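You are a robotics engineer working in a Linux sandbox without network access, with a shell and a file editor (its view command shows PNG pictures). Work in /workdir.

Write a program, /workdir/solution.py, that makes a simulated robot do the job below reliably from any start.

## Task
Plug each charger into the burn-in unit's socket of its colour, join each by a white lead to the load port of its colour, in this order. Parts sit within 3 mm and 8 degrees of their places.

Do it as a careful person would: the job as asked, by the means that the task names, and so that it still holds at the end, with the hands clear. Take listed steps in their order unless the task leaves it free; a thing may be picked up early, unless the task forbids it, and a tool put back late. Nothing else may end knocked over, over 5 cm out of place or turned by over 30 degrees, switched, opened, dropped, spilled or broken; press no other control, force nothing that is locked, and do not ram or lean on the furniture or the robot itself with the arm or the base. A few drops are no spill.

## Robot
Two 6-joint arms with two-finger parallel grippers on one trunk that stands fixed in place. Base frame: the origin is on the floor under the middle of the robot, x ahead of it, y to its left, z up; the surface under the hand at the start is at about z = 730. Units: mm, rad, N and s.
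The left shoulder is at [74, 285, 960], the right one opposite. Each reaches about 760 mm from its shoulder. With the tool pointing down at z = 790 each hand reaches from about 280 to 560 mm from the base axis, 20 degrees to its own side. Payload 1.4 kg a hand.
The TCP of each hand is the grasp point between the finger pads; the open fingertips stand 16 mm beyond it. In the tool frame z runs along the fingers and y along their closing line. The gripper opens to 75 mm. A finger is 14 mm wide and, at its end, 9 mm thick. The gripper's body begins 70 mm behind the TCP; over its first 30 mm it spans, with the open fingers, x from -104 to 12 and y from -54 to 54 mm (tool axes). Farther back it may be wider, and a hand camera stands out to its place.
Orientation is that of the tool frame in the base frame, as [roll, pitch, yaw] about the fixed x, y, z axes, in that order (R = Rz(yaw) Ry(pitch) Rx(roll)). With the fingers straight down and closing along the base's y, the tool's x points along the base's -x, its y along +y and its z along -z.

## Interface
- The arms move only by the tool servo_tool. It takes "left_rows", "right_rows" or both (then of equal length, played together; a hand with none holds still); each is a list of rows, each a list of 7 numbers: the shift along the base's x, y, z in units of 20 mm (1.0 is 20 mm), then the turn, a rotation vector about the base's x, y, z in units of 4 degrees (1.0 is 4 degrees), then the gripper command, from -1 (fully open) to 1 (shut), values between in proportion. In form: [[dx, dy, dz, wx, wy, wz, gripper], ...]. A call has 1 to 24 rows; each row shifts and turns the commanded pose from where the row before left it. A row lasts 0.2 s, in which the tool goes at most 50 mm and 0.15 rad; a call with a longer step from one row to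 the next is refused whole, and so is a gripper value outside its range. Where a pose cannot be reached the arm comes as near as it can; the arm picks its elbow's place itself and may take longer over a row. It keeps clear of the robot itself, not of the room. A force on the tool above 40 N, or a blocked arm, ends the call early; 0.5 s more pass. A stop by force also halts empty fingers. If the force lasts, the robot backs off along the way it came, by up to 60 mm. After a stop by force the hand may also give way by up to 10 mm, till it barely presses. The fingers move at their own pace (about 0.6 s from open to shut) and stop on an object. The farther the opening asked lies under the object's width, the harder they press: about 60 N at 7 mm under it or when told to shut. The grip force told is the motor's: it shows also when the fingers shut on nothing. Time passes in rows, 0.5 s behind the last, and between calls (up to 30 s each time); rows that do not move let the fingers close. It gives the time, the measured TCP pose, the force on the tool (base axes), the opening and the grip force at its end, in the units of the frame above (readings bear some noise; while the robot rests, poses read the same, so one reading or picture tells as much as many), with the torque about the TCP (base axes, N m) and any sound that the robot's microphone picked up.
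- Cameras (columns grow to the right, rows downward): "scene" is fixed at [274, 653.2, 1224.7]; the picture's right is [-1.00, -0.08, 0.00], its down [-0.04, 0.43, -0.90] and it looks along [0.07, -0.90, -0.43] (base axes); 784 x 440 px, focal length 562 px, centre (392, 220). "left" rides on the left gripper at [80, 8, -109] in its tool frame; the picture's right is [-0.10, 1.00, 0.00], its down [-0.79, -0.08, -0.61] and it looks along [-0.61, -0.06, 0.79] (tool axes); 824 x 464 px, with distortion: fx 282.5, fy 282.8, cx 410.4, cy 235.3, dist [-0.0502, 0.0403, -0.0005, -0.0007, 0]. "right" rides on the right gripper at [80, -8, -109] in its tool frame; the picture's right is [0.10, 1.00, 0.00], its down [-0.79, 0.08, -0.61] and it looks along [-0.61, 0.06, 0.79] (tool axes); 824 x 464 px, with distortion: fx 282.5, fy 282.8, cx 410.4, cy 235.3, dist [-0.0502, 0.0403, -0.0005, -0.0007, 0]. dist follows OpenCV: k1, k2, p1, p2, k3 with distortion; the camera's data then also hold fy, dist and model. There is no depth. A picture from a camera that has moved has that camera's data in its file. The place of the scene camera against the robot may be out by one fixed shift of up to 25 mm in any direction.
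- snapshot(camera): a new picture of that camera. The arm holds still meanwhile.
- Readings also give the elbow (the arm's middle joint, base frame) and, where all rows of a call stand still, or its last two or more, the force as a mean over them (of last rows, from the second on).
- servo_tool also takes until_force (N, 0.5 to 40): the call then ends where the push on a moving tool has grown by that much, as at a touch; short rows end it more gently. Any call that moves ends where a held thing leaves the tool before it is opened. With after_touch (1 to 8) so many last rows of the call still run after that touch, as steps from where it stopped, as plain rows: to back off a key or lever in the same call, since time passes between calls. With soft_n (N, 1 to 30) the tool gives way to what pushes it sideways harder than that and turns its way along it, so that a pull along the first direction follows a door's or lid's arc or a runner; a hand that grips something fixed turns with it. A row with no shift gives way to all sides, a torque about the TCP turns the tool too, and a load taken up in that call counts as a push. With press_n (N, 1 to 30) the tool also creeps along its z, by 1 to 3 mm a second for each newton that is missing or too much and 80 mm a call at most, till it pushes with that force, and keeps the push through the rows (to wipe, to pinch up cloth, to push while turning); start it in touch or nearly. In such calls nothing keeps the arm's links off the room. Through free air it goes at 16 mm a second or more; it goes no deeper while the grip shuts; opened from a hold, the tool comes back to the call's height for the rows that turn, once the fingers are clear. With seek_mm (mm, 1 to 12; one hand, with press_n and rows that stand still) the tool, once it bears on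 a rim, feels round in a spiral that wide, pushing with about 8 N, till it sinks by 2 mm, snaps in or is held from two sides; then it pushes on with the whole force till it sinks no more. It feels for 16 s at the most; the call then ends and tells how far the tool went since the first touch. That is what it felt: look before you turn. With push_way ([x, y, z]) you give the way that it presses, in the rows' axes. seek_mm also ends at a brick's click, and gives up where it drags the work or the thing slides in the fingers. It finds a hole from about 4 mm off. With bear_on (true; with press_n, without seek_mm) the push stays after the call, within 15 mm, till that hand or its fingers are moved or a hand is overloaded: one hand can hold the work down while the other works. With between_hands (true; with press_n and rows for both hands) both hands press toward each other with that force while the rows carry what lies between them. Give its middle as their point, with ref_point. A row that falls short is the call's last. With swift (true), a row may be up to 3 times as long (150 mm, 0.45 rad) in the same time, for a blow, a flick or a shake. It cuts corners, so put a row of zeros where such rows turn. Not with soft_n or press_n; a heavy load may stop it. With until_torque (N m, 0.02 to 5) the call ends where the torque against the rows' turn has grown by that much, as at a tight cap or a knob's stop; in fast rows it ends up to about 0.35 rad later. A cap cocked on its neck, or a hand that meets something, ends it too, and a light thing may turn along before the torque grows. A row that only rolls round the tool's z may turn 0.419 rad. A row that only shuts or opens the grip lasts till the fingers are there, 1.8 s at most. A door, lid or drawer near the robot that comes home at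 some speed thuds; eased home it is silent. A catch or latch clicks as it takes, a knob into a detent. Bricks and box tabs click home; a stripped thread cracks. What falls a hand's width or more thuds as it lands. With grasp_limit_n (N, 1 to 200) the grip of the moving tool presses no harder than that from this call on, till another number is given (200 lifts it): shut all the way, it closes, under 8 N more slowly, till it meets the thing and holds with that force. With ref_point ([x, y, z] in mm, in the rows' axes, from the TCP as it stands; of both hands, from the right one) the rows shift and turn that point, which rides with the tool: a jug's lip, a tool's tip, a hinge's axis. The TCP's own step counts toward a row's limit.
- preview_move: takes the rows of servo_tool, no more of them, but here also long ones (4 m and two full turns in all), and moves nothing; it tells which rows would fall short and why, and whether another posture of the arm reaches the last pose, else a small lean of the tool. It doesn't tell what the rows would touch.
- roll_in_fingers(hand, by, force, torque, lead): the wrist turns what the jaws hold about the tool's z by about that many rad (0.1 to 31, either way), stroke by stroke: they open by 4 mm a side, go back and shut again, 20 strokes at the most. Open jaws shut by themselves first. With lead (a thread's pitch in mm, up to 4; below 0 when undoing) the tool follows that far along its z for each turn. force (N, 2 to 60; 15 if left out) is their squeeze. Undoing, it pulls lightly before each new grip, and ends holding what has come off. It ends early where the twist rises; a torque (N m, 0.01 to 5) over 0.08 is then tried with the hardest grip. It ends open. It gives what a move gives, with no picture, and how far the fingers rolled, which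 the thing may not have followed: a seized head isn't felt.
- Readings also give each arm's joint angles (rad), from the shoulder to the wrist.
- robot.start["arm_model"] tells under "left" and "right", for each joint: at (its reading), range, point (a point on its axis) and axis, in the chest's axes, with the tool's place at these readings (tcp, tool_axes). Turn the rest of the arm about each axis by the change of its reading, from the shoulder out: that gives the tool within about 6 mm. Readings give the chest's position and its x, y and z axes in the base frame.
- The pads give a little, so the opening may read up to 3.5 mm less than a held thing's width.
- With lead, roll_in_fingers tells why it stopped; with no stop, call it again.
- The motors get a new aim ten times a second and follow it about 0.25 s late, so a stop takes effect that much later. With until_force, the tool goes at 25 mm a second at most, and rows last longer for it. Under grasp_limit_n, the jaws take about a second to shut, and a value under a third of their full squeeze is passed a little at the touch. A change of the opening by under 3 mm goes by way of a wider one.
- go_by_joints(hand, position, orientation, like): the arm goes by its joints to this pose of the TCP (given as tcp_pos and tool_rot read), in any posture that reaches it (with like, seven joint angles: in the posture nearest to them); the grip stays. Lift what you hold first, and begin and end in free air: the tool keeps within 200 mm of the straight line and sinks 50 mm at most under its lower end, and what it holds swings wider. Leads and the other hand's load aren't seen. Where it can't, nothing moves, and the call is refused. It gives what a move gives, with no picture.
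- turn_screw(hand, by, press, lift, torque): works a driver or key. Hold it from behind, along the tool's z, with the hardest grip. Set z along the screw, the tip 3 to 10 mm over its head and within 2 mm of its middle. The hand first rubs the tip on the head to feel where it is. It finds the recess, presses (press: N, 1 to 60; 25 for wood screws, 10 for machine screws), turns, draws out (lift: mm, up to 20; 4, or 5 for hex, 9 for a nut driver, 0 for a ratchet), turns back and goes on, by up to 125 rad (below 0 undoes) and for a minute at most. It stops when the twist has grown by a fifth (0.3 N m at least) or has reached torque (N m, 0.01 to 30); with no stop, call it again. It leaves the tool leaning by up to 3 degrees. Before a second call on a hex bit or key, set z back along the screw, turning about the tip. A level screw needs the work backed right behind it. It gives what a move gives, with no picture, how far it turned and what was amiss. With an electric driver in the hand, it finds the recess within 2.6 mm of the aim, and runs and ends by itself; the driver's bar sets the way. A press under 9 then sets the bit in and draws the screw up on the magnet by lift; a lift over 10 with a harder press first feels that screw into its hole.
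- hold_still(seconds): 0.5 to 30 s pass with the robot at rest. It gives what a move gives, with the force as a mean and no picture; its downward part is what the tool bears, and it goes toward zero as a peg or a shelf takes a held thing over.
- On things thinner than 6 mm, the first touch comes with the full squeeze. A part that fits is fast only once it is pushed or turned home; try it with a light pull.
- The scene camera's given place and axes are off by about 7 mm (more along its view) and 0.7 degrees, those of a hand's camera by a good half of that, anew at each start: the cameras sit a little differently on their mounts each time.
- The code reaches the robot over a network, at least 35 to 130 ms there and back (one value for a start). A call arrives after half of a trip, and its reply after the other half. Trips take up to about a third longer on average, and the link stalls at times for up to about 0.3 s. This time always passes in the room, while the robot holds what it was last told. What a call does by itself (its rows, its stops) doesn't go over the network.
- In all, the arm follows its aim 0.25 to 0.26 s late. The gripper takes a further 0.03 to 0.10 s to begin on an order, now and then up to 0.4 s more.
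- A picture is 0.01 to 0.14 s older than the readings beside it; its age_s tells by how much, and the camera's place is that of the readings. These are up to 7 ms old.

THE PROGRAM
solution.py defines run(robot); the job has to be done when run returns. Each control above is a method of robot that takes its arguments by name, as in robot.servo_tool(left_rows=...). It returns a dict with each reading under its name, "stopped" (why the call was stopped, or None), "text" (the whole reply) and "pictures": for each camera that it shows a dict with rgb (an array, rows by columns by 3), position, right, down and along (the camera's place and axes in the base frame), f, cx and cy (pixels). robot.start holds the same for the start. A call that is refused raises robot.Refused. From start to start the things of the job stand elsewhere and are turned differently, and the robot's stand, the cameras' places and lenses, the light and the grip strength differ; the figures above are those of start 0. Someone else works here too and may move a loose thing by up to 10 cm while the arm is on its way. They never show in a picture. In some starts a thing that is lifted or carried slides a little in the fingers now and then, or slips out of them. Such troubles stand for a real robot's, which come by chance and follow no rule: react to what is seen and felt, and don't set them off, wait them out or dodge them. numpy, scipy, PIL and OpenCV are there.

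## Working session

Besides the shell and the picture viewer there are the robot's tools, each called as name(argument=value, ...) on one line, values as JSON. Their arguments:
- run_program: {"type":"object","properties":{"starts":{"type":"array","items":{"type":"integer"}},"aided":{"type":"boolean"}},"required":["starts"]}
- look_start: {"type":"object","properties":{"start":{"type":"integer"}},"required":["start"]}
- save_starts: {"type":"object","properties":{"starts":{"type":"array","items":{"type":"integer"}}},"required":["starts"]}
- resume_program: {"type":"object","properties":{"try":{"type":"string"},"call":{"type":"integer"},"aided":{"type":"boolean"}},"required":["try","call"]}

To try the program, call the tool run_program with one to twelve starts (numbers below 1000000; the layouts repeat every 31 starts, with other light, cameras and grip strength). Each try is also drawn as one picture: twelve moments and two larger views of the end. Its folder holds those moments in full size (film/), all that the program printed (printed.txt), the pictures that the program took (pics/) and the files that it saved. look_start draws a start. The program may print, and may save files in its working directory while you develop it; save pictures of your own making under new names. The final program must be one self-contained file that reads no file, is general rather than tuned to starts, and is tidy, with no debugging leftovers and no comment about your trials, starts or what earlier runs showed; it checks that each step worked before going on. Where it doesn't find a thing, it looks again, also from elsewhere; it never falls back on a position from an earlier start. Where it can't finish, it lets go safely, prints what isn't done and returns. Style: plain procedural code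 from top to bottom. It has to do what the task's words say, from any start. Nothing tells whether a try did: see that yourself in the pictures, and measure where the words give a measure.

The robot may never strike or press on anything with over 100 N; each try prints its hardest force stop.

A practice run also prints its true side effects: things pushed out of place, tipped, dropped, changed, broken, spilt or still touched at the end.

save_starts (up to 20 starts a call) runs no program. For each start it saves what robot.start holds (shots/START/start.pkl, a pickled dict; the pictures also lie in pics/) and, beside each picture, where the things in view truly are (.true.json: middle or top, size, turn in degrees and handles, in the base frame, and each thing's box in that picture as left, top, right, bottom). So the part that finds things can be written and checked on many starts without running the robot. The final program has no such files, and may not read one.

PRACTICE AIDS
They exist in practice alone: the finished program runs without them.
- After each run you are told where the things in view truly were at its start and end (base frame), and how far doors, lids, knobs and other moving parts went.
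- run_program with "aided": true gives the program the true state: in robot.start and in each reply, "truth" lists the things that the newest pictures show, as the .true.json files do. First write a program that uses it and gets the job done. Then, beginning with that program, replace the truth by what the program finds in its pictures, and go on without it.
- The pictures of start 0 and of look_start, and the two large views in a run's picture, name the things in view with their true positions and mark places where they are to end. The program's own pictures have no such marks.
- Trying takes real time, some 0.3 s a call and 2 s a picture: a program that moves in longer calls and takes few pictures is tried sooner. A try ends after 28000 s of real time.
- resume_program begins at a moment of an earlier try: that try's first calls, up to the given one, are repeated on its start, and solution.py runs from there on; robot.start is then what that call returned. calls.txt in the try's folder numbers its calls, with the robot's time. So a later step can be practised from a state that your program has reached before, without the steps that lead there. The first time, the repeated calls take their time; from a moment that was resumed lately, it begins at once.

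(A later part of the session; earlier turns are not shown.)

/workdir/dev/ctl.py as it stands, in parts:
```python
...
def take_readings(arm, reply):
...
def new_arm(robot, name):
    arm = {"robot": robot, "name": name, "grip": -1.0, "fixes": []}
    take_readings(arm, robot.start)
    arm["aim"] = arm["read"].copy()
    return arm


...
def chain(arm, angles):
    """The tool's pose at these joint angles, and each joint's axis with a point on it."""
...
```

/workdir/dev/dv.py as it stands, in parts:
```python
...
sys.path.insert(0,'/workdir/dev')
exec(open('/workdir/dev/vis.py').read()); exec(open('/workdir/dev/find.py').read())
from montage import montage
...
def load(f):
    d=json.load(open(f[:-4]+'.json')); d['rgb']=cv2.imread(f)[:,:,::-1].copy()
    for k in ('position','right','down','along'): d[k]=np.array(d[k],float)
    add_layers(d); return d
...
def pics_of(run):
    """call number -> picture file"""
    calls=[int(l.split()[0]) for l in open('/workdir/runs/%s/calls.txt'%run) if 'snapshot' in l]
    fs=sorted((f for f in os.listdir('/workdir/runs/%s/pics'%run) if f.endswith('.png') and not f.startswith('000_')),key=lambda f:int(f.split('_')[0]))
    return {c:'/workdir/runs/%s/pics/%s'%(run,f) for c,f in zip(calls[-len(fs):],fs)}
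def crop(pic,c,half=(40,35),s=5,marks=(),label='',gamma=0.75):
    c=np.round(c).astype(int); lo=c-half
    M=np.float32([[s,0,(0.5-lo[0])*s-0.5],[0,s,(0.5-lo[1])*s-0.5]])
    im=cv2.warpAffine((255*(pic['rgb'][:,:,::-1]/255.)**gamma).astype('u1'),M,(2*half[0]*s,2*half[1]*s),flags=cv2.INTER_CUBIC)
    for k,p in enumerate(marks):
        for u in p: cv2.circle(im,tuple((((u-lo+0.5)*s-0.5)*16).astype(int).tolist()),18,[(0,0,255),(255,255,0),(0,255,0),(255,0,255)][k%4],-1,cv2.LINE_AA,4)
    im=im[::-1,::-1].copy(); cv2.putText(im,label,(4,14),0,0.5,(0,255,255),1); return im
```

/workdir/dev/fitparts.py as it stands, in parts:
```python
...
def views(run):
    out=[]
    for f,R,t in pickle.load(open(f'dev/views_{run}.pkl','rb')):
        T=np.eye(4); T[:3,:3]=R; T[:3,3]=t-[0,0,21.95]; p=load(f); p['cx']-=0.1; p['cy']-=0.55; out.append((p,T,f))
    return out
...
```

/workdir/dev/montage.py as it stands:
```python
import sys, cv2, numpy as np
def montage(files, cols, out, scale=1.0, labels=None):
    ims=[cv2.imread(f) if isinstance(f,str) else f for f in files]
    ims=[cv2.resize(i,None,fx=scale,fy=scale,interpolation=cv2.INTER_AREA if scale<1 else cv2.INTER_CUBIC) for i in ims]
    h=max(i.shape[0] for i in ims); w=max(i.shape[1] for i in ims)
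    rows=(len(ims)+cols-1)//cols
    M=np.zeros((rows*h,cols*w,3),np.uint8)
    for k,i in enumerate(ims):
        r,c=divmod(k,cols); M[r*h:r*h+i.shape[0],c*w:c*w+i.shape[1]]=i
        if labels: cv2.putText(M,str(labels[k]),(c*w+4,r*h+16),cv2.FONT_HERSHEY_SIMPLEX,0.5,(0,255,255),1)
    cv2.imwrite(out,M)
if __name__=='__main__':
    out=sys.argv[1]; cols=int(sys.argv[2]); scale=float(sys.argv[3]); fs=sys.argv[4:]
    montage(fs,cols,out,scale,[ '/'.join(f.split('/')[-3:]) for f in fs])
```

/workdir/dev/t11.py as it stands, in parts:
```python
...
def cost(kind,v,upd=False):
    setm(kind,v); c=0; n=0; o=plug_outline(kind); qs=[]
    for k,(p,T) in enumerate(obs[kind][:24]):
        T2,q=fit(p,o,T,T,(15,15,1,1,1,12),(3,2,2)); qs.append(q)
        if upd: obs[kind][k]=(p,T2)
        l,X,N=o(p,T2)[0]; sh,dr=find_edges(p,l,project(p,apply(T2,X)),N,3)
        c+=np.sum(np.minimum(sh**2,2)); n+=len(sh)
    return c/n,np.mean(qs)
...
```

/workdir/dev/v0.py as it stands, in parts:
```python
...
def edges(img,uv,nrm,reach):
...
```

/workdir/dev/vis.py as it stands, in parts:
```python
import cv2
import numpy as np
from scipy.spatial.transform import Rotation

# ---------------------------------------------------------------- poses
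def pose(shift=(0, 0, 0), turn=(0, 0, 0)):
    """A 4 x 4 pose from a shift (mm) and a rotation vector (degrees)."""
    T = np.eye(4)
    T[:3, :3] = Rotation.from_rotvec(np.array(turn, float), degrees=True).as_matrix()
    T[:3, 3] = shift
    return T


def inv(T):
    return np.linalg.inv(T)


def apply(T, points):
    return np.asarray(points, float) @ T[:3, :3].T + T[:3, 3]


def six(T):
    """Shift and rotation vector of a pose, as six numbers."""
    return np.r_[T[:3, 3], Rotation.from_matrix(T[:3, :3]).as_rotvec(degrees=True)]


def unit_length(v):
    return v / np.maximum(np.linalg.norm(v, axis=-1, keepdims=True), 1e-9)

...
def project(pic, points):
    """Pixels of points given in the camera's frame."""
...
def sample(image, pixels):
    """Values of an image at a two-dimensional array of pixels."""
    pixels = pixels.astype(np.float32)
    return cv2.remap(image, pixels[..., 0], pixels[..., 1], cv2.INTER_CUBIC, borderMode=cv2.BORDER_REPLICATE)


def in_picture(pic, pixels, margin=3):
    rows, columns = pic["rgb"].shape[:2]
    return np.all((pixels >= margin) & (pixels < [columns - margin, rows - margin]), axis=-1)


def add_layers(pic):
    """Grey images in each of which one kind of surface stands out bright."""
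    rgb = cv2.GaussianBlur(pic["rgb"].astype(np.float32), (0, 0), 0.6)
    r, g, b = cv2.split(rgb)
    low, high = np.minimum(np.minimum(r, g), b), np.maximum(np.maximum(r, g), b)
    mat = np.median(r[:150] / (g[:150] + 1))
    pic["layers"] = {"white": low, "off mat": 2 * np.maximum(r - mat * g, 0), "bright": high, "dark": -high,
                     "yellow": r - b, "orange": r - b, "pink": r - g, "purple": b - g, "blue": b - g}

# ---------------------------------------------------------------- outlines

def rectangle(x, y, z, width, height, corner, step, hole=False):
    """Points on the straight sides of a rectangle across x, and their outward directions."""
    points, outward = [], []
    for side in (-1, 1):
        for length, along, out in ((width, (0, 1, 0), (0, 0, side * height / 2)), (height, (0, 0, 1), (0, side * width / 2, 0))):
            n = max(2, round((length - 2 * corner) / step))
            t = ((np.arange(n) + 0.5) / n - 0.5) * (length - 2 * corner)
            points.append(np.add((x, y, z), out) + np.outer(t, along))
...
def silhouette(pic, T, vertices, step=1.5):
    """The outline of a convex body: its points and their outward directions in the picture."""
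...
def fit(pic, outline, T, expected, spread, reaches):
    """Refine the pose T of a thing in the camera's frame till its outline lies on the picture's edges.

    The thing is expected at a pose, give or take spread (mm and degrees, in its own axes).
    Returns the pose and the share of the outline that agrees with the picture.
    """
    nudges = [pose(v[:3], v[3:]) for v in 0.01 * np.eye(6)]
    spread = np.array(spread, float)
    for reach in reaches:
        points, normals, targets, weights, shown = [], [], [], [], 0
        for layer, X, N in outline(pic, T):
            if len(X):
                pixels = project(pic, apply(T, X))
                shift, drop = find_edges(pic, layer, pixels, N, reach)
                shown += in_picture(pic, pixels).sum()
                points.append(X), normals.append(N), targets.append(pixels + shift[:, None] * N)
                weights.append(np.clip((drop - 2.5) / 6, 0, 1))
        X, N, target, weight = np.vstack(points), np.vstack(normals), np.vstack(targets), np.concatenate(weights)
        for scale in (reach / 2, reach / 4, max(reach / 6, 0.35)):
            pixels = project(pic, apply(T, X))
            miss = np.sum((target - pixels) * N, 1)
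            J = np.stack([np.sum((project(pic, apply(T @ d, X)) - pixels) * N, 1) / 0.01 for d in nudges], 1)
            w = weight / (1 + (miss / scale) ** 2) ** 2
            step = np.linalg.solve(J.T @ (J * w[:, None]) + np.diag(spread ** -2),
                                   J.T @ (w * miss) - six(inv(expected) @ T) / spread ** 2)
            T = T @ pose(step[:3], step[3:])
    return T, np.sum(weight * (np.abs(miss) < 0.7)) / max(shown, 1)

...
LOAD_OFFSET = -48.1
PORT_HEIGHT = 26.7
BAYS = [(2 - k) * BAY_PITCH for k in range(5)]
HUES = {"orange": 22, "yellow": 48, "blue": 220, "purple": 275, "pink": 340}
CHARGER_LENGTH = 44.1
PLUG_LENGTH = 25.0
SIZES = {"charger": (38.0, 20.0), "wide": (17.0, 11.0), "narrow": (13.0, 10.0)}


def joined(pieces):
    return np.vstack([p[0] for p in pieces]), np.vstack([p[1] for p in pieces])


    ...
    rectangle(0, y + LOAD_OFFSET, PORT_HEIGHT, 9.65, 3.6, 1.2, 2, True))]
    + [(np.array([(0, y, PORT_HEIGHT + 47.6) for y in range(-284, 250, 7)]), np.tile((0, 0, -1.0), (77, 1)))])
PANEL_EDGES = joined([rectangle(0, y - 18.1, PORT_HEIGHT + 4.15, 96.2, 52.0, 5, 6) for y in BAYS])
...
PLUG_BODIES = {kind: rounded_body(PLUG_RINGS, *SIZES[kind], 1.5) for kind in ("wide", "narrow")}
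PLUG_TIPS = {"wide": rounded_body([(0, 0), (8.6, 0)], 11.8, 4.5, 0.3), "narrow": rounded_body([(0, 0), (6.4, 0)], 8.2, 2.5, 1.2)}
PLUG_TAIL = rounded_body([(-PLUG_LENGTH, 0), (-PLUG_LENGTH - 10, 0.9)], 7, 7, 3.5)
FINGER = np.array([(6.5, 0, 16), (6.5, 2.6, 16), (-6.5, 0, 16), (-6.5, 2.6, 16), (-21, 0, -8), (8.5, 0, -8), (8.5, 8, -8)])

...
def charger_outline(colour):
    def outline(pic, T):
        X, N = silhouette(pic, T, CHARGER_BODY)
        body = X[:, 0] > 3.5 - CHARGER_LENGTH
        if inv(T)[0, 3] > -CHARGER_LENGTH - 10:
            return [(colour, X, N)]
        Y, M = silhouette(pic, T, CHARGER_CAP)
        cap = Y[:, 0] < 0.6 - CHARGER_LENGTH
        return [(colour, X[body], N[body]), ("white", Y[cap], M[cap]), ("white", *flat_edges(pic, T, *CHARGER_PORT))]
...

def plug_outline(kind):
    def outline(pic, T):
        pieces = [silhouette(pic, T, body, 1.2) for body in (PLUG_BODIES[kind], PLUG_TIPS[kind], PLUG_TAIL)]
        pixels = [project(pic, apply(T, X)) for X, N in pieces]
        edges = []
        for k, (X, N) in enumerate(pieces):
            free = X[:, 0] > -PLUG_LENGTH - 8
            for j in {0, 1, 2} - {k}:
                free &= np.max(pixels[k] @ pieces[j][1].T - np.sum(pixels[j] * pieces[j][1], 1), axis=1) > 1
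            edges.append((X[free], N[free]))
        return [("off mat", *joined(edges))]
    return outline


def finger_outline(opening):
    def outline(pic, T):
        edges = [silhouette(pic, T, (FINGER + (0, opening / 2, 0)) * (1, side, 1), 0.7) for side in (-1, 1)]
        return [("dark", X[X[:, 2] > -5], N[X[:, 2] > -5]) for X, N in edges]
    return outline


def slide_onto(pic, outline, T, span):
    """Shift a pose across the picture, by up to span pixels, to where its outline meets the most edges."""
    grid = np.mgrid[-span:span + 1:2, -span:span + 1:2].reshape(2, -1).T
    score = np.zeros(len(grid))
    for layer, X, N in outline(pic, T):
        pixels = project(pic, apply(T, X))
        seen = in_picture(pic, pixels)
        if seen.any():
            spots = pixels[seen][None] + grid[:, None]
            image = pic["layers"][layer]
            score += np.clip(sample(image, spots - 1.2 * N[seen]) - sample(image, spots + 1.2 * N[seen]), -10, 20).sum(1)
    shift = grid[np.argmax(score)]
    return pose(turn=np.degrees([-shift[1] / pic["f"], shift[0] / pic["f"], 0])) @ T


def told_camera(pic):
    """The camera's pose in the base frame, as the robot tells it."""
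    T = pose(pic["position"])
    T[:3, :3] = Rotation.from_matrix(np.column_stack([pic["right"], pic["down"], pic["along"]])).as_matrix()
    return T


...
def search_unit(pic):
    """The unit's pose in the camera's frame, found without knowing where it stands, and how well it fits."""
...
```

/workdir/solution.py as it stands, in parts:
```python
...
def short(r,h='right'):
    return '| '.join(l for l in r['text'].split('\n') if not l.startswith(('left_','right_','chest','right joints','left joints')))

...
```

View /workdir/dev/m.png

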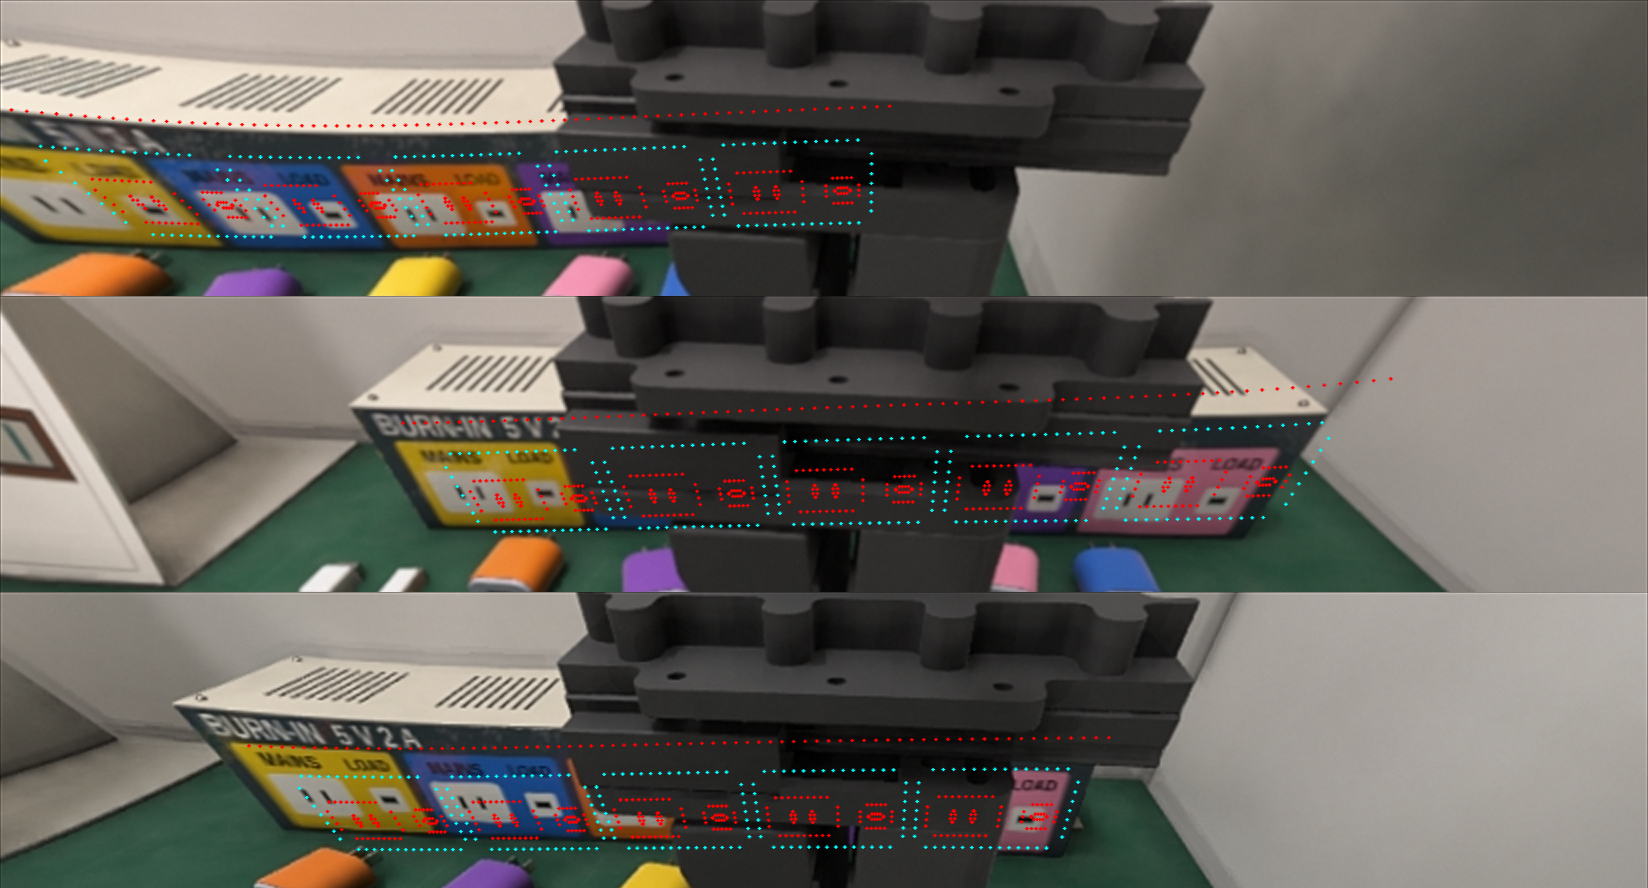

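```bash
cd /workdir; cat > dev/t14.py <<'E'
import sys; sys.path.insert(0,'dev')
exec(open('dev/dv.py').read()); exec(open('dev/ctl.py').read())
class RB: pass
def slide3(pic,outline,T,span=4.2):
    grid=np.radians(np.mgrid[-span:span+.1:0.6,-span:span+.1:0.6,-3:3.1:1].reshape(3,-1).T); score=np.zeros(len(grid))
    for layer,X,N in outline(pic,T):
        P=apply(T,X); px=project(pic,P); seen=in_picture(pic,px,-20); P,px,N=P[seen],px[seen],N[seen]
        J=np.stack([(project(pic,P+0.01*np.cross(a,P))-px)*100 for a in np.eye(3)])
        spots=px+np.tensordot(grid,J,1); im=pic['layers'][layer]
        score+=np.clip(sample(im,spots-1.8*N)-sample(im,spots+1.8*N),-10,20).sum(1)
    return pose(turn=np.degrees(grid[np.argmax(score)]))@T
def data(run):
    st,log=pickle.load(open('runs/%s/log.pkl'%run,'rb')); rb=RB(); rb.start=st
    arm=new_arm(rb,'right'); F=pics_of(run); out=[]; prev=None
    for n,(name,k,r) in enumerate(log,1):
        if name in('servo_tool',): take_readings(arm,r)
        if name=='snapshot' and k['camera']=='right':
            if out and np.abs(arm['angles']-out[-1]['q']).max()<0.04: continue
            pic=load(F[n]); C=told_camera(pic)
            if prev is None: U,q=search_unit(pic)
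            else:
                E=inv(C)@prev; U,q=fit(pic,unit_outline,slide3(pic,unit_outline,E),E,(15,15,15,2,2,2),(6,4,4,3,3,2,1.5))
            if q>0.35: prev=C@U; out.append(dict(n=n,q=arm['angles'],C=C,U=U,share=q,ch=chain(arm,arm['angles']),read=arm['read']))
            else: print('fail',n,q)
    return out
from scipy.optimize import least_squares
for run in sys.argv[1:]:
    D=data(run); D=[d for d in D if inv(d['U'])[2,3]>75]
    E0=D[0]['C']@D[0]['U']
    def pred(v,d):
        T=np.eye(4); tool,ax,pt=d['ch']
        for a,p,x in zip(ax,pt+(0,0,960),v[6:13]): T=T@pose(p,a*x)@pose(-p)
        return inv(E0@pose(v[:3],v[3:6]))@T@d['C']@pose(v[13:16],v[16:19])
    def err(v,d):
        P=pred(v,d); Q=inv(d['U']); return np.r_[Q[:3,3]-P[:3,3],six(Q@inv(P))[3:]]
    def res(v): return np.r_[np.concatenate([err(v,d)/[2,2,2,.3,.3,.3] for d in D]),v/([30]*3+[.01,.01,5]+[2,2,.001,2,2,2,2]+[4]*3+[.5]*3)]
    v=least_squares(res,np.zeros(19)).x; R=np.array([err(v,d) for d in D]); R0=np.array([err(np.zeros(19),d) for d in D])
    print(run,len(D),'minshare %.2f'%min(d['share'] for d in D),'offs',v[6:13],'\n   rms',R.std(0),'max',np.abs(R).max(0),'\n   raw',R0.std(0))
E
time python dev/t14.py 013_start8 013_start11 013_start10 013_start4 012_start6 012_start0
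```

```text
013_start8 9 minshare 0.36 offs [ 0.07  3.86 -0.   -0.76 -0.35  0.12  3.56] 
   rms [6.12 3.19 4.34 0.34 0.77 0.73] max [11.68  7.19  7.15  0.83  1.55  1.69] 
   raw [8.58 2.24 9.24 1.2  0.78 0.73]
013_start11 9 minshare 0.52 offs [ 4.03  3.91  0.    1.44 -5.    1.46  2.5 ] 
   rms [1.46 1.98 3.05 0.28 0.3  0.46] max [2.64 4.86 5.26 0.71 0.54 1.14] 
   raw [6.19 1.88 9.46 0.81 0.35 0.28]
013_start10 9 minshare 0.41 offs [ 0.53  0.54 -0.   -0.08  1.38  1.76  2.15] 
   rms [1.6  1.83 2.07 0.15 0.39 0.3 ] max [2.92 3.51 3.01 0.25 0.58 0.52] 
   raw [6.82 2.59 3.29 0.69 0.98 0.37]
013_start4 9 minshare 0.55 offs [ 0.12  0.22 -0.   -0.34  1.85  0.13  0.93] 
   rms [0.91 0.71 0.54 0.19 0.21 0.12] max [1.68 1.33 0.94 0.33 0.35 0.2 ] 
   raw [2.   1.72 0.88 0.8  0.36 0.15]
012_start6 16 minshare 0.52 offs [ 1.72  1.95 -0.   -0.24 -2.26 -0.45 -0.59] 
   rms [0.78 1.13 1.4  0.14 0.35 0.34] max [1.77 2.93 2.56 0.31 1.13 0.82] 
   raw [0.96 2.2  2.81 0.27 0.34 0.43]
012_start0 10 minshare 0.67 offs [ 0.36 -2.86 -0.    0.35  2.03 -0.85 -1.63] 
   rms [0.62 1.53 0.68 0.39 0.26 0.31] max [1.13 3.43 1.08 0.69 0.51 0.7 ] 
   raw [2.89 2.22 2.71 0.83 0.28 0.26]
real	0m50.737s
user	1m1.830s
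sys	0m1.283s
```

```bash
cd /workdir; python - <<'E'
import re
s=open('dev/vis.py').read()
a=s.index('def in_picture'); b=s.index('def add_layers')
s=s[:a]+'''def in_view(pic, pixels):
    """Which pixels lie in the picture and aren't hidden by the hand."""
    rows, columns = pic["clear"].shape
    u, v = np.moveaxis(np.clip(np.round(pixels), 0, (columns - 1, rows - 1)).astype(int), -1, 0)
    return pic["clear"][v, u]


'''+s[b:]
s=s.replace('''"purple": b - g, "blue": b - g}
''','''"purple": b - g, "blue": b - g}
    pic["clear"] = np.pad(np.ones(np.subtract(g.shape, 6), bool), 3)


def mask_hand(pic, tool, opening):
    """Mark what the hand hides; tool is its pose in the camera's frame."""
    hidden = np.zeros(pic["clear"].shape, np.uint8)
    for piece in [(part + (0, opening / 2, 0)) * (1, side, 1) for part in (FINGERTIP, FINGER_ROOT) for side in (-1, 1)] + [PALM]:
        cv2.fillConvexPoly(hidden, cv2.convexHull(np.round(project(pic, apply(tool, piece))).astype(np.int32)), 1)
    pic["clear"] &= cv2.dilate(hidden, np.ones((3, 3))) == 0
''')
s=s.replace('in_picture(','in_view(')
s=s.replace('''FINGER = np.array([(6.5, 0, 16), (6.5, 2.6, 16), (-6.5, 0, 16), (-6.5, 2.6, 16), (-21, 0, -8), (8.5, 0, -8), (8.5, 8, -8)])''',
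'''FINGERTIP = np.array([(6.5, 0, 16), (6.5, 2.6, 16), (-6.5, 0, 16), (-6.5, 2.6, 16), (-21, 0, -8), (8.5, 0, -8), (8.5, 8, -8)])
FINGER_ROOT = np.array([(-21, 0, -8), (8.5, 0, -8), (8.5, 8, -8), (11, 22, -45), (13, 22, -72), (13, 0, -72), (-70, 0, -60)])
PALM = np.array([(x, y, z) for x, z in ((12, -70), (22, -115), (-20, -70)) for y in (-37, 37)])''').replace('(FINGER + (0','(FINGERTIP + (0')
a=s.index('def slide_onto'); b=s.index('def told_camera')
s=s[:a]+'''def slide_onto(pic, outline, T, span, rolls=(0,)):
    """Swing a pose about the camera, by up to span degrees, to where its outline meets the most edges."""
    swings = np.arange(-span, span + 0.1, 0.5)
    turns = np.array([(a, b, c) for a in swings for b in swings for c in rolls])
    score = -0.1 * np.sum(turns ** 2, 1)
    for layer, X, N in outline(pic, T):
        pixels = project(pic, apply(T, X))
        seen = in_view(pic, pixels)
        if seen.any():
            per_degree = np.array([project(pic, apply(pose(turn=axis) @ T, X[seen])) - pixels[seen] for axis in np.eye(3)])
            spots, image = pixels[seen] + np.tensordot(turns, per_degree, 1), pic["layers"][layer]
            score += np.clip(sample(image, spots - 1.6 * N[seen]) - sample(image, spots + 1.6 * N[seen]), -10, 20).sum(1)
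    return pose(turn=turns[np.argmax(score)]) @ T


'''+s[b:]
s=s.replace("/ max(shown, 1)","/ max(shown, 30)")
s=s.replace('''def plug_outline(kind):''','''def plug_outline(kind, layer="off mat"):''').replace('[("off mat", *joined(edges))]','[(layer, *joined(edges))]')
open('dev/vis.py','w').write(s)
s=open('dev/find.py').read().replace('in_picture(','in_view('); open('dev/find.py','w').write(s)
E
cat > dev/t15.py <<'E'
import sys; sys.path.insert(0,'dev')
exec(open('dev/dv.py').read())
ims=[]
for run in ('012_start6','012_start0'):
  R=pickle.load(open('runs/%s/rec.pkl'%run,'rb')); last=None
  for r in R:
    if r['kind']=='charger' or (run=='012_start0' and r['kind']=='narrow'): continue
    p=r['pic']; add_layers(p); M=inv(r['mount']); mask_hand(p,M,{'wide':15.6,'narrow':11.6}[r['kind']])
    o=plug_outline(r['kind'],'white')
    if last!=r['kind']: held=inv(r['G'])@pose((3,0,-1)); last=r['kind']; first=True; k=0
    E=M@held
    T,q=fit(p,o,slide_onto(p,o,E,1),E,(1,.5,1.5,.3,2,.2),(3,2,1.5)); k+=1
    if first: held=r['mount']@T; first=False
    if k<9: print(r['n'],r['kind'],'%.2f'%q,six(r['G']@r['mount']@T),six(inv(r['S'])@p['camera']@T@pose((8.6 if r['kind']=='wide' else 6.4,0,0))),r['truth'][0],r['truth'][2])
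    if k in (1,2,3,5):
        X=o(p,T)[0][1]; px=project(p,apply(T,X)); v=in_view(p,px)
        ims.append(crop(p,project(p,apply(T,[(-12,0,0)]))[0],half=(40,32),s=5,marks=[px[v][::2],px[~v][::2]],label=str(r['n'])))
im=p['rgb'][::-1,::-1,::-1].copy(); im[~p['clear'][::-1,::-1]]//=2; im[cv2.Canny(np.uint8(p['clear'][::-1,::-1])*255,1,2)>0]=(0,0,255); ims.append(im[:320,212:612])
montage(ims,4,'dev/m.png')
E
python dev/t15.py
```

```text
67 wide 0.88 [ 2.66  0.05 -3.05 -0.02 -0.46  0.  ] [-149.57  -15.37   29.74    0.11   -0.43  -11.93] [-169.6  -11.6   32. ] 91
69 wide 0.49 [ 2.6  -0.05 -3.07 -0.02 -0.85  0.01] [-26.91  -0.57  12.76  -0.13  -0.84  -0.49] [-91.6  -0.6  37. ] 92
71 wide 0.73 [ 2.56  0.02 -2.87 -0.02 -1.08  0.  ] [-7.54 -1.16 -0.32 -0.28 -1.01 -0.65] [-72.6  -1.6  24. ] 92
73 wide 0.78 [ 2.55 -0.   -3.2  -0.03 -0.8   0.  ] [-5.32  3.16 -2.32 -0.03  0.35  0.02] [-70.6   2.4  23. ] 92
75 wide 0.78 [ 2.55 -0.   -3.18 -0.02 -0.71  0.  ] [-5.18  2.01 -2.3   0.32  0.65  0.2 ] [-69.6   1.4  23. ] 92
77 wide 0.70 [ 2.52 -0.01 -3.16 -0.02 -0.77  0.  ] [-5.16 -2.64 -2.13 -0.32  0.64  0.11] [-69.6  -3.6  23. ] 92
79 wide 0.75 [ 2.52 -0.   -3.13 -0.02 -0.92  0.  ] [-5.15 -0.12 -1.63 -0.27  0.55  0.19] [-69.6  -0.6  24. ] 92
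81 wide 0.70 [ 2.55 -0.01 -3.19 -0.02 -0.64  0.  ] [-5.2  -1.09 -1.   -0.35  0.71  0.15] [-69.6  -1.6  24. ] 92
121 narrow 0.54 [ 2.76 -0.03 -3.68  0.   -0.27 -0.  ] [-159.91  -75.12   26.48    0.02    0.04  -64.64] [-166.6  -58.6   29. ] 92
123 narrow 0.65 [ 2.56  0.07 -3.82  0.   -1.81 -0.01] [-28.06  -1.14  18.    -1.22   0.38   0.7 ] [-46.6 -49.6  44. ] 90
125 narrow 0.80 [ 2.65  0.11 -4.04  0.   -1.26 -0.01] [-7.1  -0.78  0.5  -0.42 -0.13 -0.27] [-25.6 -49.6  27. ] 91
127 narrow 0.47 [ 2.78  0.09 -3.54  0.    0.   -0.01] [-1.42  0.94  0.69 -0.32  1.09 -0.17] [-19.6 -47.6  27. ] 91
129 narrow 0.46 [ 2.69  0.11 -3.72  0.01 -0.53 -0.  ] [-1.66  0.99 -0.21 -0.24  0.82 -0.13] [-19.6 -47.6  26. ] 92
131 narrow 0.50 [ 2.8   0.03 -2.48  0.01 -0.39 -0.  ] [-1.46 -0.69 -0.42 -0.09  0.71 -0.18] [-19.6 -49.6  25. ] 95
133 narrow 0.54 [ 2.79  0.02 -2.35  0.01 -0.45 -0.  ] [-2.33  0.09 -0.7  -0.15  0.91 -0.14] [-20.6 -48.6  25. ] 96
135 narrow 0.58 [ 2.78  0.02 -2.34  0.01 -0.47 -0.  ] [-3.72 -0.94 -0.52 -0.26  1.13 -0.16] [-21.6 -49.6  25. ] 95
70 wide 0.81 [ 3.08 -0.24 -3.68  0.01  1.2   0.01] [-151.99  -25.79   27.49   -0.11    0.9    -8.87] [-172.3  -22.2   33. ] 89
72 wide 0.56 [ 3.26 -0.21 -2.28 -0.    1.25  0.01] [-19.94   2.49  10.77   0.71   0.88  -0.18] [-86.3   2.8  37. ] 91
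74 wide 0.88 [ 3.24 -0.23 -3.72 -0.    0.97  0.01] [-2.27 -0.8  -3.11  0.25  0.21 -0.59] [-68.3  -0.2  24. ] 91
76 wide 0.87 [ 3.19 -0.19 -3.71 -0.    0.31  0.  ] [ 0.54  0.16 -2.04  0.06  0.13 -0.01] [-65.3  -0.2  25. ] 91
78 wide 0.87 [ 3.23 -0.2  -3.72  0.    0.63  0.  ] [ 0.32  0.24 -1.92  0.17  0.76  0.1 ] [-65.3  -0.2  25. ] 90
80 wide 0.85 [ 3.2  -0.19 -3.71  0.    0.38  0.  ] [ 0.16 -0.43 -1.57  0.27  0.6   0.03] [-66.3  -0.2  26. ] 90
82 wide 0.87 [ 3.2  -0.21 -3.71  0.    0.38  0.  ] [ 0.23 -0.54 -1.02  0.18  0.21 -0.01] [-66.3  -0.2  26. ] 91
84 wide 0.92 [ 3.19 -0.18 -3.71  0.    0.21  0.  ] [ 0.32 -0.44 -0.01 -0.06  0.49 -0.01] [-65.3  -0.2  27. ] 90
```

View /workdir/dev/m.png

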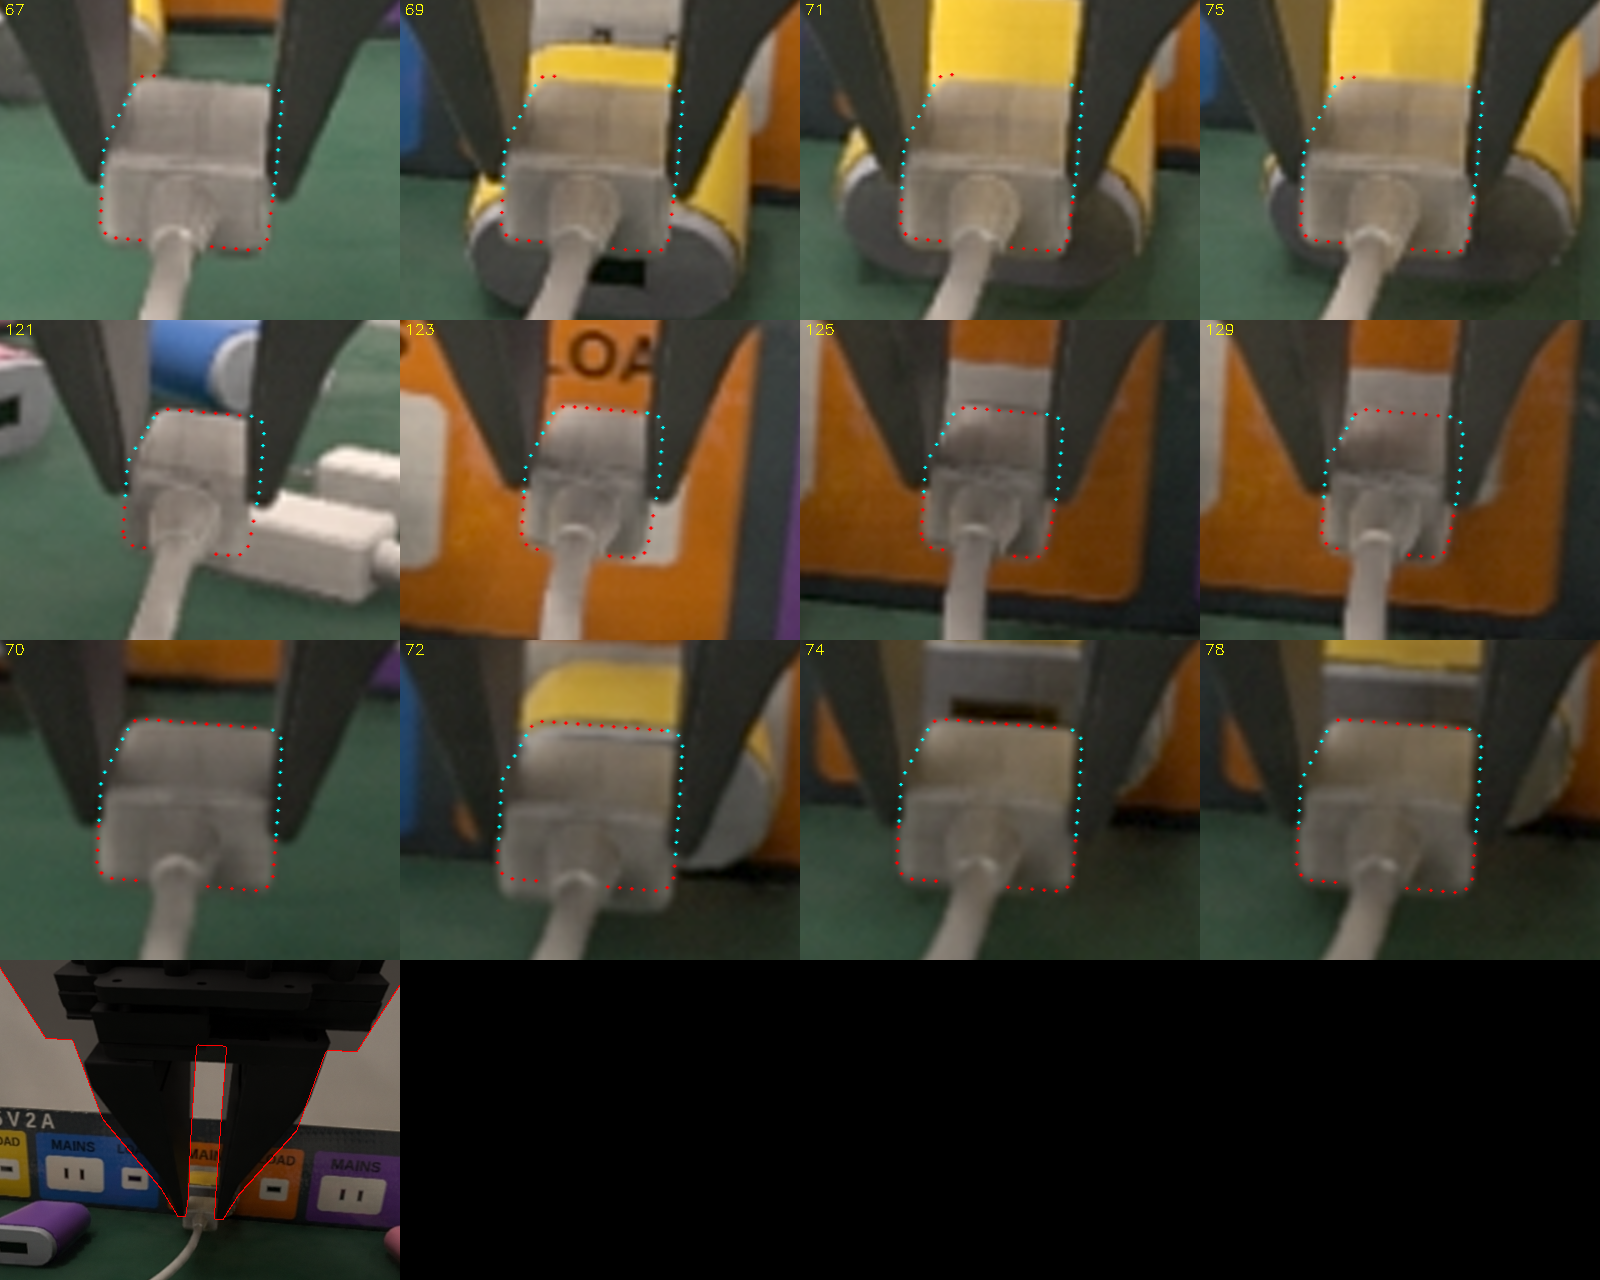

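```bash
cd /workdir; python - <<'E'
s=open('dev/vis.py').read()
a=s.index('def plug_outline'); b=s.index('def finger_outline')
s=s[:a]+'''def plug_outline(kind, layer):
    def outline(pic, T):
        pieces = [silhouette(pic, T, body, 1.2) for body in (PLUG_BODIES[kind], PLUG_TIPS[kind], PLUG_TAIL)]
        pixels = [project(pic, apply(T, X)) for X, N in pieces]
        edges = []
        for k, (X, N) in enumerate(pieces):
            free = X[:, 0] > -PLUG_LENGTH - 8
            for j in {0, 1, 2} - {k}:
                outside = np.max(pixels[k] @ pieces[j][1].T - np.sum(pixels[j] * pieces[j][1], 1), axis=1)
                free &= outside > (1 if k else -0.7)
            edges.append((X[free], N[free]))
        return [(layer, *joined(edges))]
    return outline


def outline_of(thing, layer="white"):
    return charger_outline(thing["colour"]) if thing["kind"] == "charger" else plug_outline(thing["kind"], layer)


'''+s[b:]
s=s.replace('''    pic["layers"] = {"white": low,''','''    pic["on mat"] = (r < (mat + 1) / 2 * g) & (b < g)
    pic["layers"] = {"white": low,''')
s=s.replace('''def unit_length(v):''','''def raised(T, height):
    return pose((0, 0, height)) @ T


def heading_of(T):
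    return np.degrees(np.arctan2(T[1, 0], T[0, 0]))


def unit_length(v):''')
open('dev/vis.py','w').write(s)
E
cat > dev/find.py <<'E'

# ---------------------------------------------------------------- finding things on the table

MAP_CORNER = np.array([-380, -420])
MAP_POINTS = np.dstack(np.mgrid[0:380, 0:860]) + MAP_CORNER
MAP_X, MAP_Y = MAP_POINTS[..., 0], MAP_POINTS[..., 1]


def top_view(pic, image, height):
    """An image laid onto a level plane: one cell a millimetre, rows along the unit's x, columns along its y."""
    points = apply(inv(pic["camera"]), np.dstack([MAP_POINTS, np.full(MAP_X.shape, height)]))
    pixels = project(pic, points)
    seen = in_view(pic, pixels) & (np.linalg.norm(points, axis=2) < np.minimum(2.2 * points[..., 2], 520))
    return sample(np.float32(image), pixels) * seen


def on_map(image, points):
    """Values of a map under points of the unit's frame."""
    cells = np.clip(np.round(points[..., :2] - MAP_CORNER), 0, np.subtract(MAP_X.shape, 1)).astype(int)
    return image[cells[..., 0], cells[..., 1]]


def paleness(pic):
    """From 0 on the mat to 1 on white things, whatever the light."""
    surround = cv2.medianBlur(np.uint8(pic["layers"]["bright"]), 61).astype(np.float32)
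    usual = np.median(surround[:150])
    return np.clip(pic["layers"]["white"] / np.clip(surround, 0.6 * usual, 1.3 * usual) - 0.7, 0, 1)


def lying(kind, x, y, heading):
    return pose((x, y, SIZES[kind][1] / 2), (0, 0, heading))


def middle_of(thing):
    return apply(thing["pose"], (-LENGTHS[thing["kind"]] / 2, 0, 0))


def best_lying(pic, guesses):
    """Of several guesses at a lying thing, the one that fits the picture best, with its pose refined."""
    results = []
    for guess in guesses:
        expected = inv(pic["camera"]) @ guess["pose"] @ pose((LENGTHS[guess["kind"]] / 2, 0, 0))
        T, share = fit(pic, outline_of(guess, "off mat"), expected, expected, (15, 15, 0.7, 0.5, 0.5, 12), (6, 5, 4, 3, 2, 1.5))
        results.append(dict(guess, pose=pic["camera"] @ T, share=share))
    return max(results, key=lambda thing: thing["share"])


def plug_pattern(heading):
    """What a plug and the first of its cable look like from above, about the middle of its body."""
    x, y = np.moveaxis(np.dstack(np.mgrid[-36:37, -36:37]) @ pose(turn=(0, 0, heading))[:2, :2], 2, 0)
    y = np.abs(y)
    body, cable = (np.abs(x) < 12) & (y < 5.5), (x < -13) & (x > -32) & (y < 2.5)
    around = (np.abs(x) < 12) & (y > 12) & (y < 16) | (x < -19) & (x > -32) & (y > 6) & (y < 11) | (x > 26) & (x < 34) & (y < 6)
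    return np.float32(0.65 * body / body.sum() + 0.35 * cable / cable.sum() - 0.7 * around / around.sum())


def find_plugs(pic, plugged):
    """The plugs that lie in view; those at the plugged poses are passed over."""
    pale = top_view(pic, paleness(pic), 7)
    matches = np.array([cv2.filter2D(pale, -1, plug_pattern(heading)) for heading in range(0, 360, 10)])
    best = matches.max(0)
    found = []
    for i, j in np.argwhere((best > 0.7) & (best == cv2.dilate(best, np.ones((13, 13))))):
        sight = unit_length(np.r_[MAP_POINTS[i, j], 7] - pic["camera"][:3, 3])
        if all(np.linalg.norm(np.cross(apply(T, (-12, 0, 0)) - pic["camera"][:3, 3], sight)) > 12 for T in plugged):
            heading = 10 * np.argmax(matches[:, i, j])
            found.append(best_lying(pic, [{"kind": kind, "pose": lying(kind, *MAP_POINTS[i, j], heading)} for kind in PLUG_BODIES]))
    return found


def hue_offset(rgb, hue):
    hsv = cv2.cvtColor(np.float32(rgb), cv2.COLOR_RGB2HSV)
    return np.where(hsv[..., 1] > 0.2, np.abs((hsv[..., 0] - hue + 180) % 360 - 180), 180)


def find_chargers(pic, colour):
    """The chargers of a colour that lie in view."""
    patches = (top_view(pic, hue_offset(pic["rgb"], HUES[colour]) < 16, 14) > 0.5) & (MAP_X < -8)
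    patches = cv2.morphologyEx(np.uint8(patches), cv2.MORPH_OPEN, np.ones((9, 9)))
    stats, middles = cv2.connectedComponentsWithStats(patches)[2:]
    found = []
    for area, middle in zip(stats[1:, cv2.CC_STAT_AREA], middles[1:, ::-1] + MAP_CORNER):
        if 700 < area < 4000:
            found.append(best_lying(pic, [{"kind": "charger", "colour": colour, "pose": lying("charger", *middle, heading)}
                                          for heading in range(0, 360, 30)]))
    return found


def bay_colours(pic):
    """The colour of each bay's panel, from left to right."""
    spots = np.array([[(0, y + across, up) for across in range(-60, 25, 3) for up in (39, 53)] for y in BAYS])
    pixels = project(pic, apply(inv(pic["camera"]), spots))
    rgb, seen = sample(pic["rgb"], pixels), in_view(pic, pixels)
    votes = np.array([np.sum((hue_offset(rgb, hue) < 16) & seen, 1) for hue in HUES.values()])
    return [list(HUES)[k] for k in linear_sum_assignment(votes.T, maximize=True)[1]]


def cable_tracks(pic, plug):
    """Where smooth white tracks of about a lead's length end that start at a plug: x, y, heading and cost."""
    pale = cv2.GaussianBlur(top_view(pic, paleness(pic), 2), (0, 0), 1)
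    eye = pic["camera"][:3, 3]
    behind = apply(plug, [(-PLUG_LENGTH - 6, 0, 0), (-PLUG_LENGTH - 10, 0, 0)]) - eye
    first, second = (eye + behind * (2 - eye[2]) / behind[:, 2:])[:, :2]
    tracks = np.array([[*second, np.arctan2(*(second - first)[::-1]), 0]])
    bends = np.radians([-28, -14, -6, 0, 6, 14, 28])
    ends = []
    for length in range(0, 285, 3):
        bend = np.tile(bends, len(tracks))
        tracks = np.repeat(tracks, len(bends), 0)
        tracks[:, 2] += bend
        tracks[:, :2] += 3 * np.c_[np.cos(tracks[:, 2]), np.sin(tracks[:, 2])]
        tracks[:, 3] += 1 - np.minimum(on_map(pale, tracks) / 0.6, 1) + 4 * bend ** 2
        tracks = tracks[np.argsort(tracks[:, 3])]
        distinct = np.unique(np.round(tracks[:, :3] / (2, 2, 0.2)), axis=0, return_index=True)[1]
        tracks = tracks[np.sort(distinct)[:800]]
        if length > 175:
            ends.append(tracks)
    return np.vstack(ends)


def lead_cost(tracks, plug):
    """How far the best of these tracks is from being a cable that runs into this lying plug."""
    apart = np.linalg.norm(tracks[:, :2] - apply(plug, (-PLUG_LENGTH - 10, 0, 0))[:2], axis=1)
    askew = 1 - np.cos(tracks[:, 2] - np.radians(heading_of(plug)))
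    return np.min(tracks[:, 3] + np.maximum(apart - 3, 0) / 2 + 10 * askew)


def height_map(table, leave_out):
    """How high things stand on the table, all but one."""
    heights = table["clutter"].copy()
    for thing in table["lying"] + table["plugged"]:
        if thing is not leave_out:
            width, height = SIZES[thing["kind"]]
            corners = apply(thing["pose"], [(x, y, 0) for x in (0, -LENGTHS[thing["kind"]]) for y in (-width / 2, width / 2)])
            hull = cv2.convexHull(np.round(corners[:, :2] - MAP_CORNER)[:, ::-1].astype(np.int32))
            cv2.fillConvexPoly(heights, hull, thing["pose"][2, 3] + height / 2)
    return heights


def read_table(pics, colours, plugged):
    """What pictures from above show: the lying things, the bare mat and the height of whatever else is there."""
    found = [thing for pic in pics for colour in colours for thing in find_chargers(pic, colour)]
    plugs = [thing for pic in pics for thing in find_plugs(pic, [part["pose"] for part in plugged])]
    things = []
    for thing in sorted(found + plugs, key=lambda t: (t["kind"] != "charger", -t["share"])):
        apart = [np.linalg.norm(middle_of(thing) - middle_of(other)) / SIZES[other["kind"]][0] for other in things + plugged]
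        if thing["share"] > 0.55 and min(apart, default=1) > 0.75:
            things.append(thing)
    seen = np.any([top_view(pic, pic["clear"], 0) > 0.5 for pic in pics], 0)
    bare = np.any([cv2.erode(top_view(pic, pic["on mat"], 0), np.ones((5, 5))) > 0.5 for pic in pics], 0)
    beside = (MAP_Y > UNIT_LEFT) | (MAP_Y < UNIT_RIGHT)
    bulky = cv2.morphologyEx(np.uint8(seen & ~bare & beside), cv2.MORPH_OPEN, np.ones((25, 25)))
    for thing in things:
        bulky[np.linalg.norm(MAP_POINTS - middle_of(thing)[:2], axis=2) < 40] = 0
    clutter = bulky * (30 + cv2.distanceTransform(bulky, cv2.DIST_L2, 3))
    clutter[-1, ~beside[-1]] = UNIT_TOP
    return {"pics": pics, "lying": things, "plugged": plugged, "bare": bare, "clutter": clutter}


def free_places(table, kind, near, keep_clear):
    """A few places with room for a thing and the fingers, nearest first, none before the sockets at keep_clear."""
    behind, ahead, aside = (48, 18, 31) if kind == "charger" else (36, 12, 22)
    room = cv2.erode(np.uint8(table["bare"]), np.ones((behind + ahead, 2 * aside)), anchor=(aside, behind))
    distance = np.linalg.norm((MAP_POINTS - near) * (1.5, 1), axis=2)
    distance[(room == 0) | (MAP_X < -170) | (MAP_X > -28)] = np.inf
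    for y in keep_clear:
        distance[(np.abs(MAP_Y - y) < 46) & (MAP_X > -110)] = np.inf
    places = []
    while len(places) < 6 and np.isfinite(distance.min()):
        places.append(MAP_POINTS.reshape(-1, 2)[np.argmin(distance)])
        distance[np.linalg.norm(MAP_POINTS - places[-1], axis=2) < 40] = np.inf
    return places
E
cat > dev/ctl.py <<'E'

# ---------------------------------------------------------------- arms

STIFFNESS = np.array([300, 300, 300, 300, 12, 12, 12]) * 1000.0


def tool_pose(shift, tilt, yaw=0.0):
    """The tool with its fingers down, leaning ahead by tilt."""
    return pose(shift, (0, 0, yaw)) @ pose(turn=(0, 180 - tilt, 0))


def take_readings(arm, reply):
    name = arm["name"]
    arm["read"] = pose(reply[name + "_tcp_pos"])
    arm["read"][:3, :3] = Rotation.from_euler("xyz", reply[name + "_tool_rot"]).as_matrix()
    arm["opening"] = reply[name + "_grip_width"]
    arm["angles"] = np.array(reply[name + "_joint angles"])
    arm["heard"] += str(reply.get("heard", ""))
    arm["force"] = np.array(reply[name + "_contact_force"])  #D


def new_arm(robot, name):
    arm = {"robot": robot, "name": name, "side": 1 if name == "left" else -1, "grip": -1.0, "fixes": [], "heard": ""}
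    take_readings(arm, robot.start)
    arm["aim"] = arm["read"].copy()
    return arm


def row_between(arm, start, goal):
    return np.r_[(goal[:3, 3] - start[:3, 3]) / 20, six(goal @ inv(start))[3:] / 4, arm["grip"]]


def follow(arm, goals, step=30.0):
    """Go through poses in the base frame, a row or more to each; False if the arm was stopped or fell short."""
    rows = []
    for goal in goals:
        row = row_between(arm, arm["aim"], goal)
        n = int(1 + max(np.linalg.norm(row[:3]) * 20 / step, np.linalg.norm(row[3:6]) * 4 / 6))
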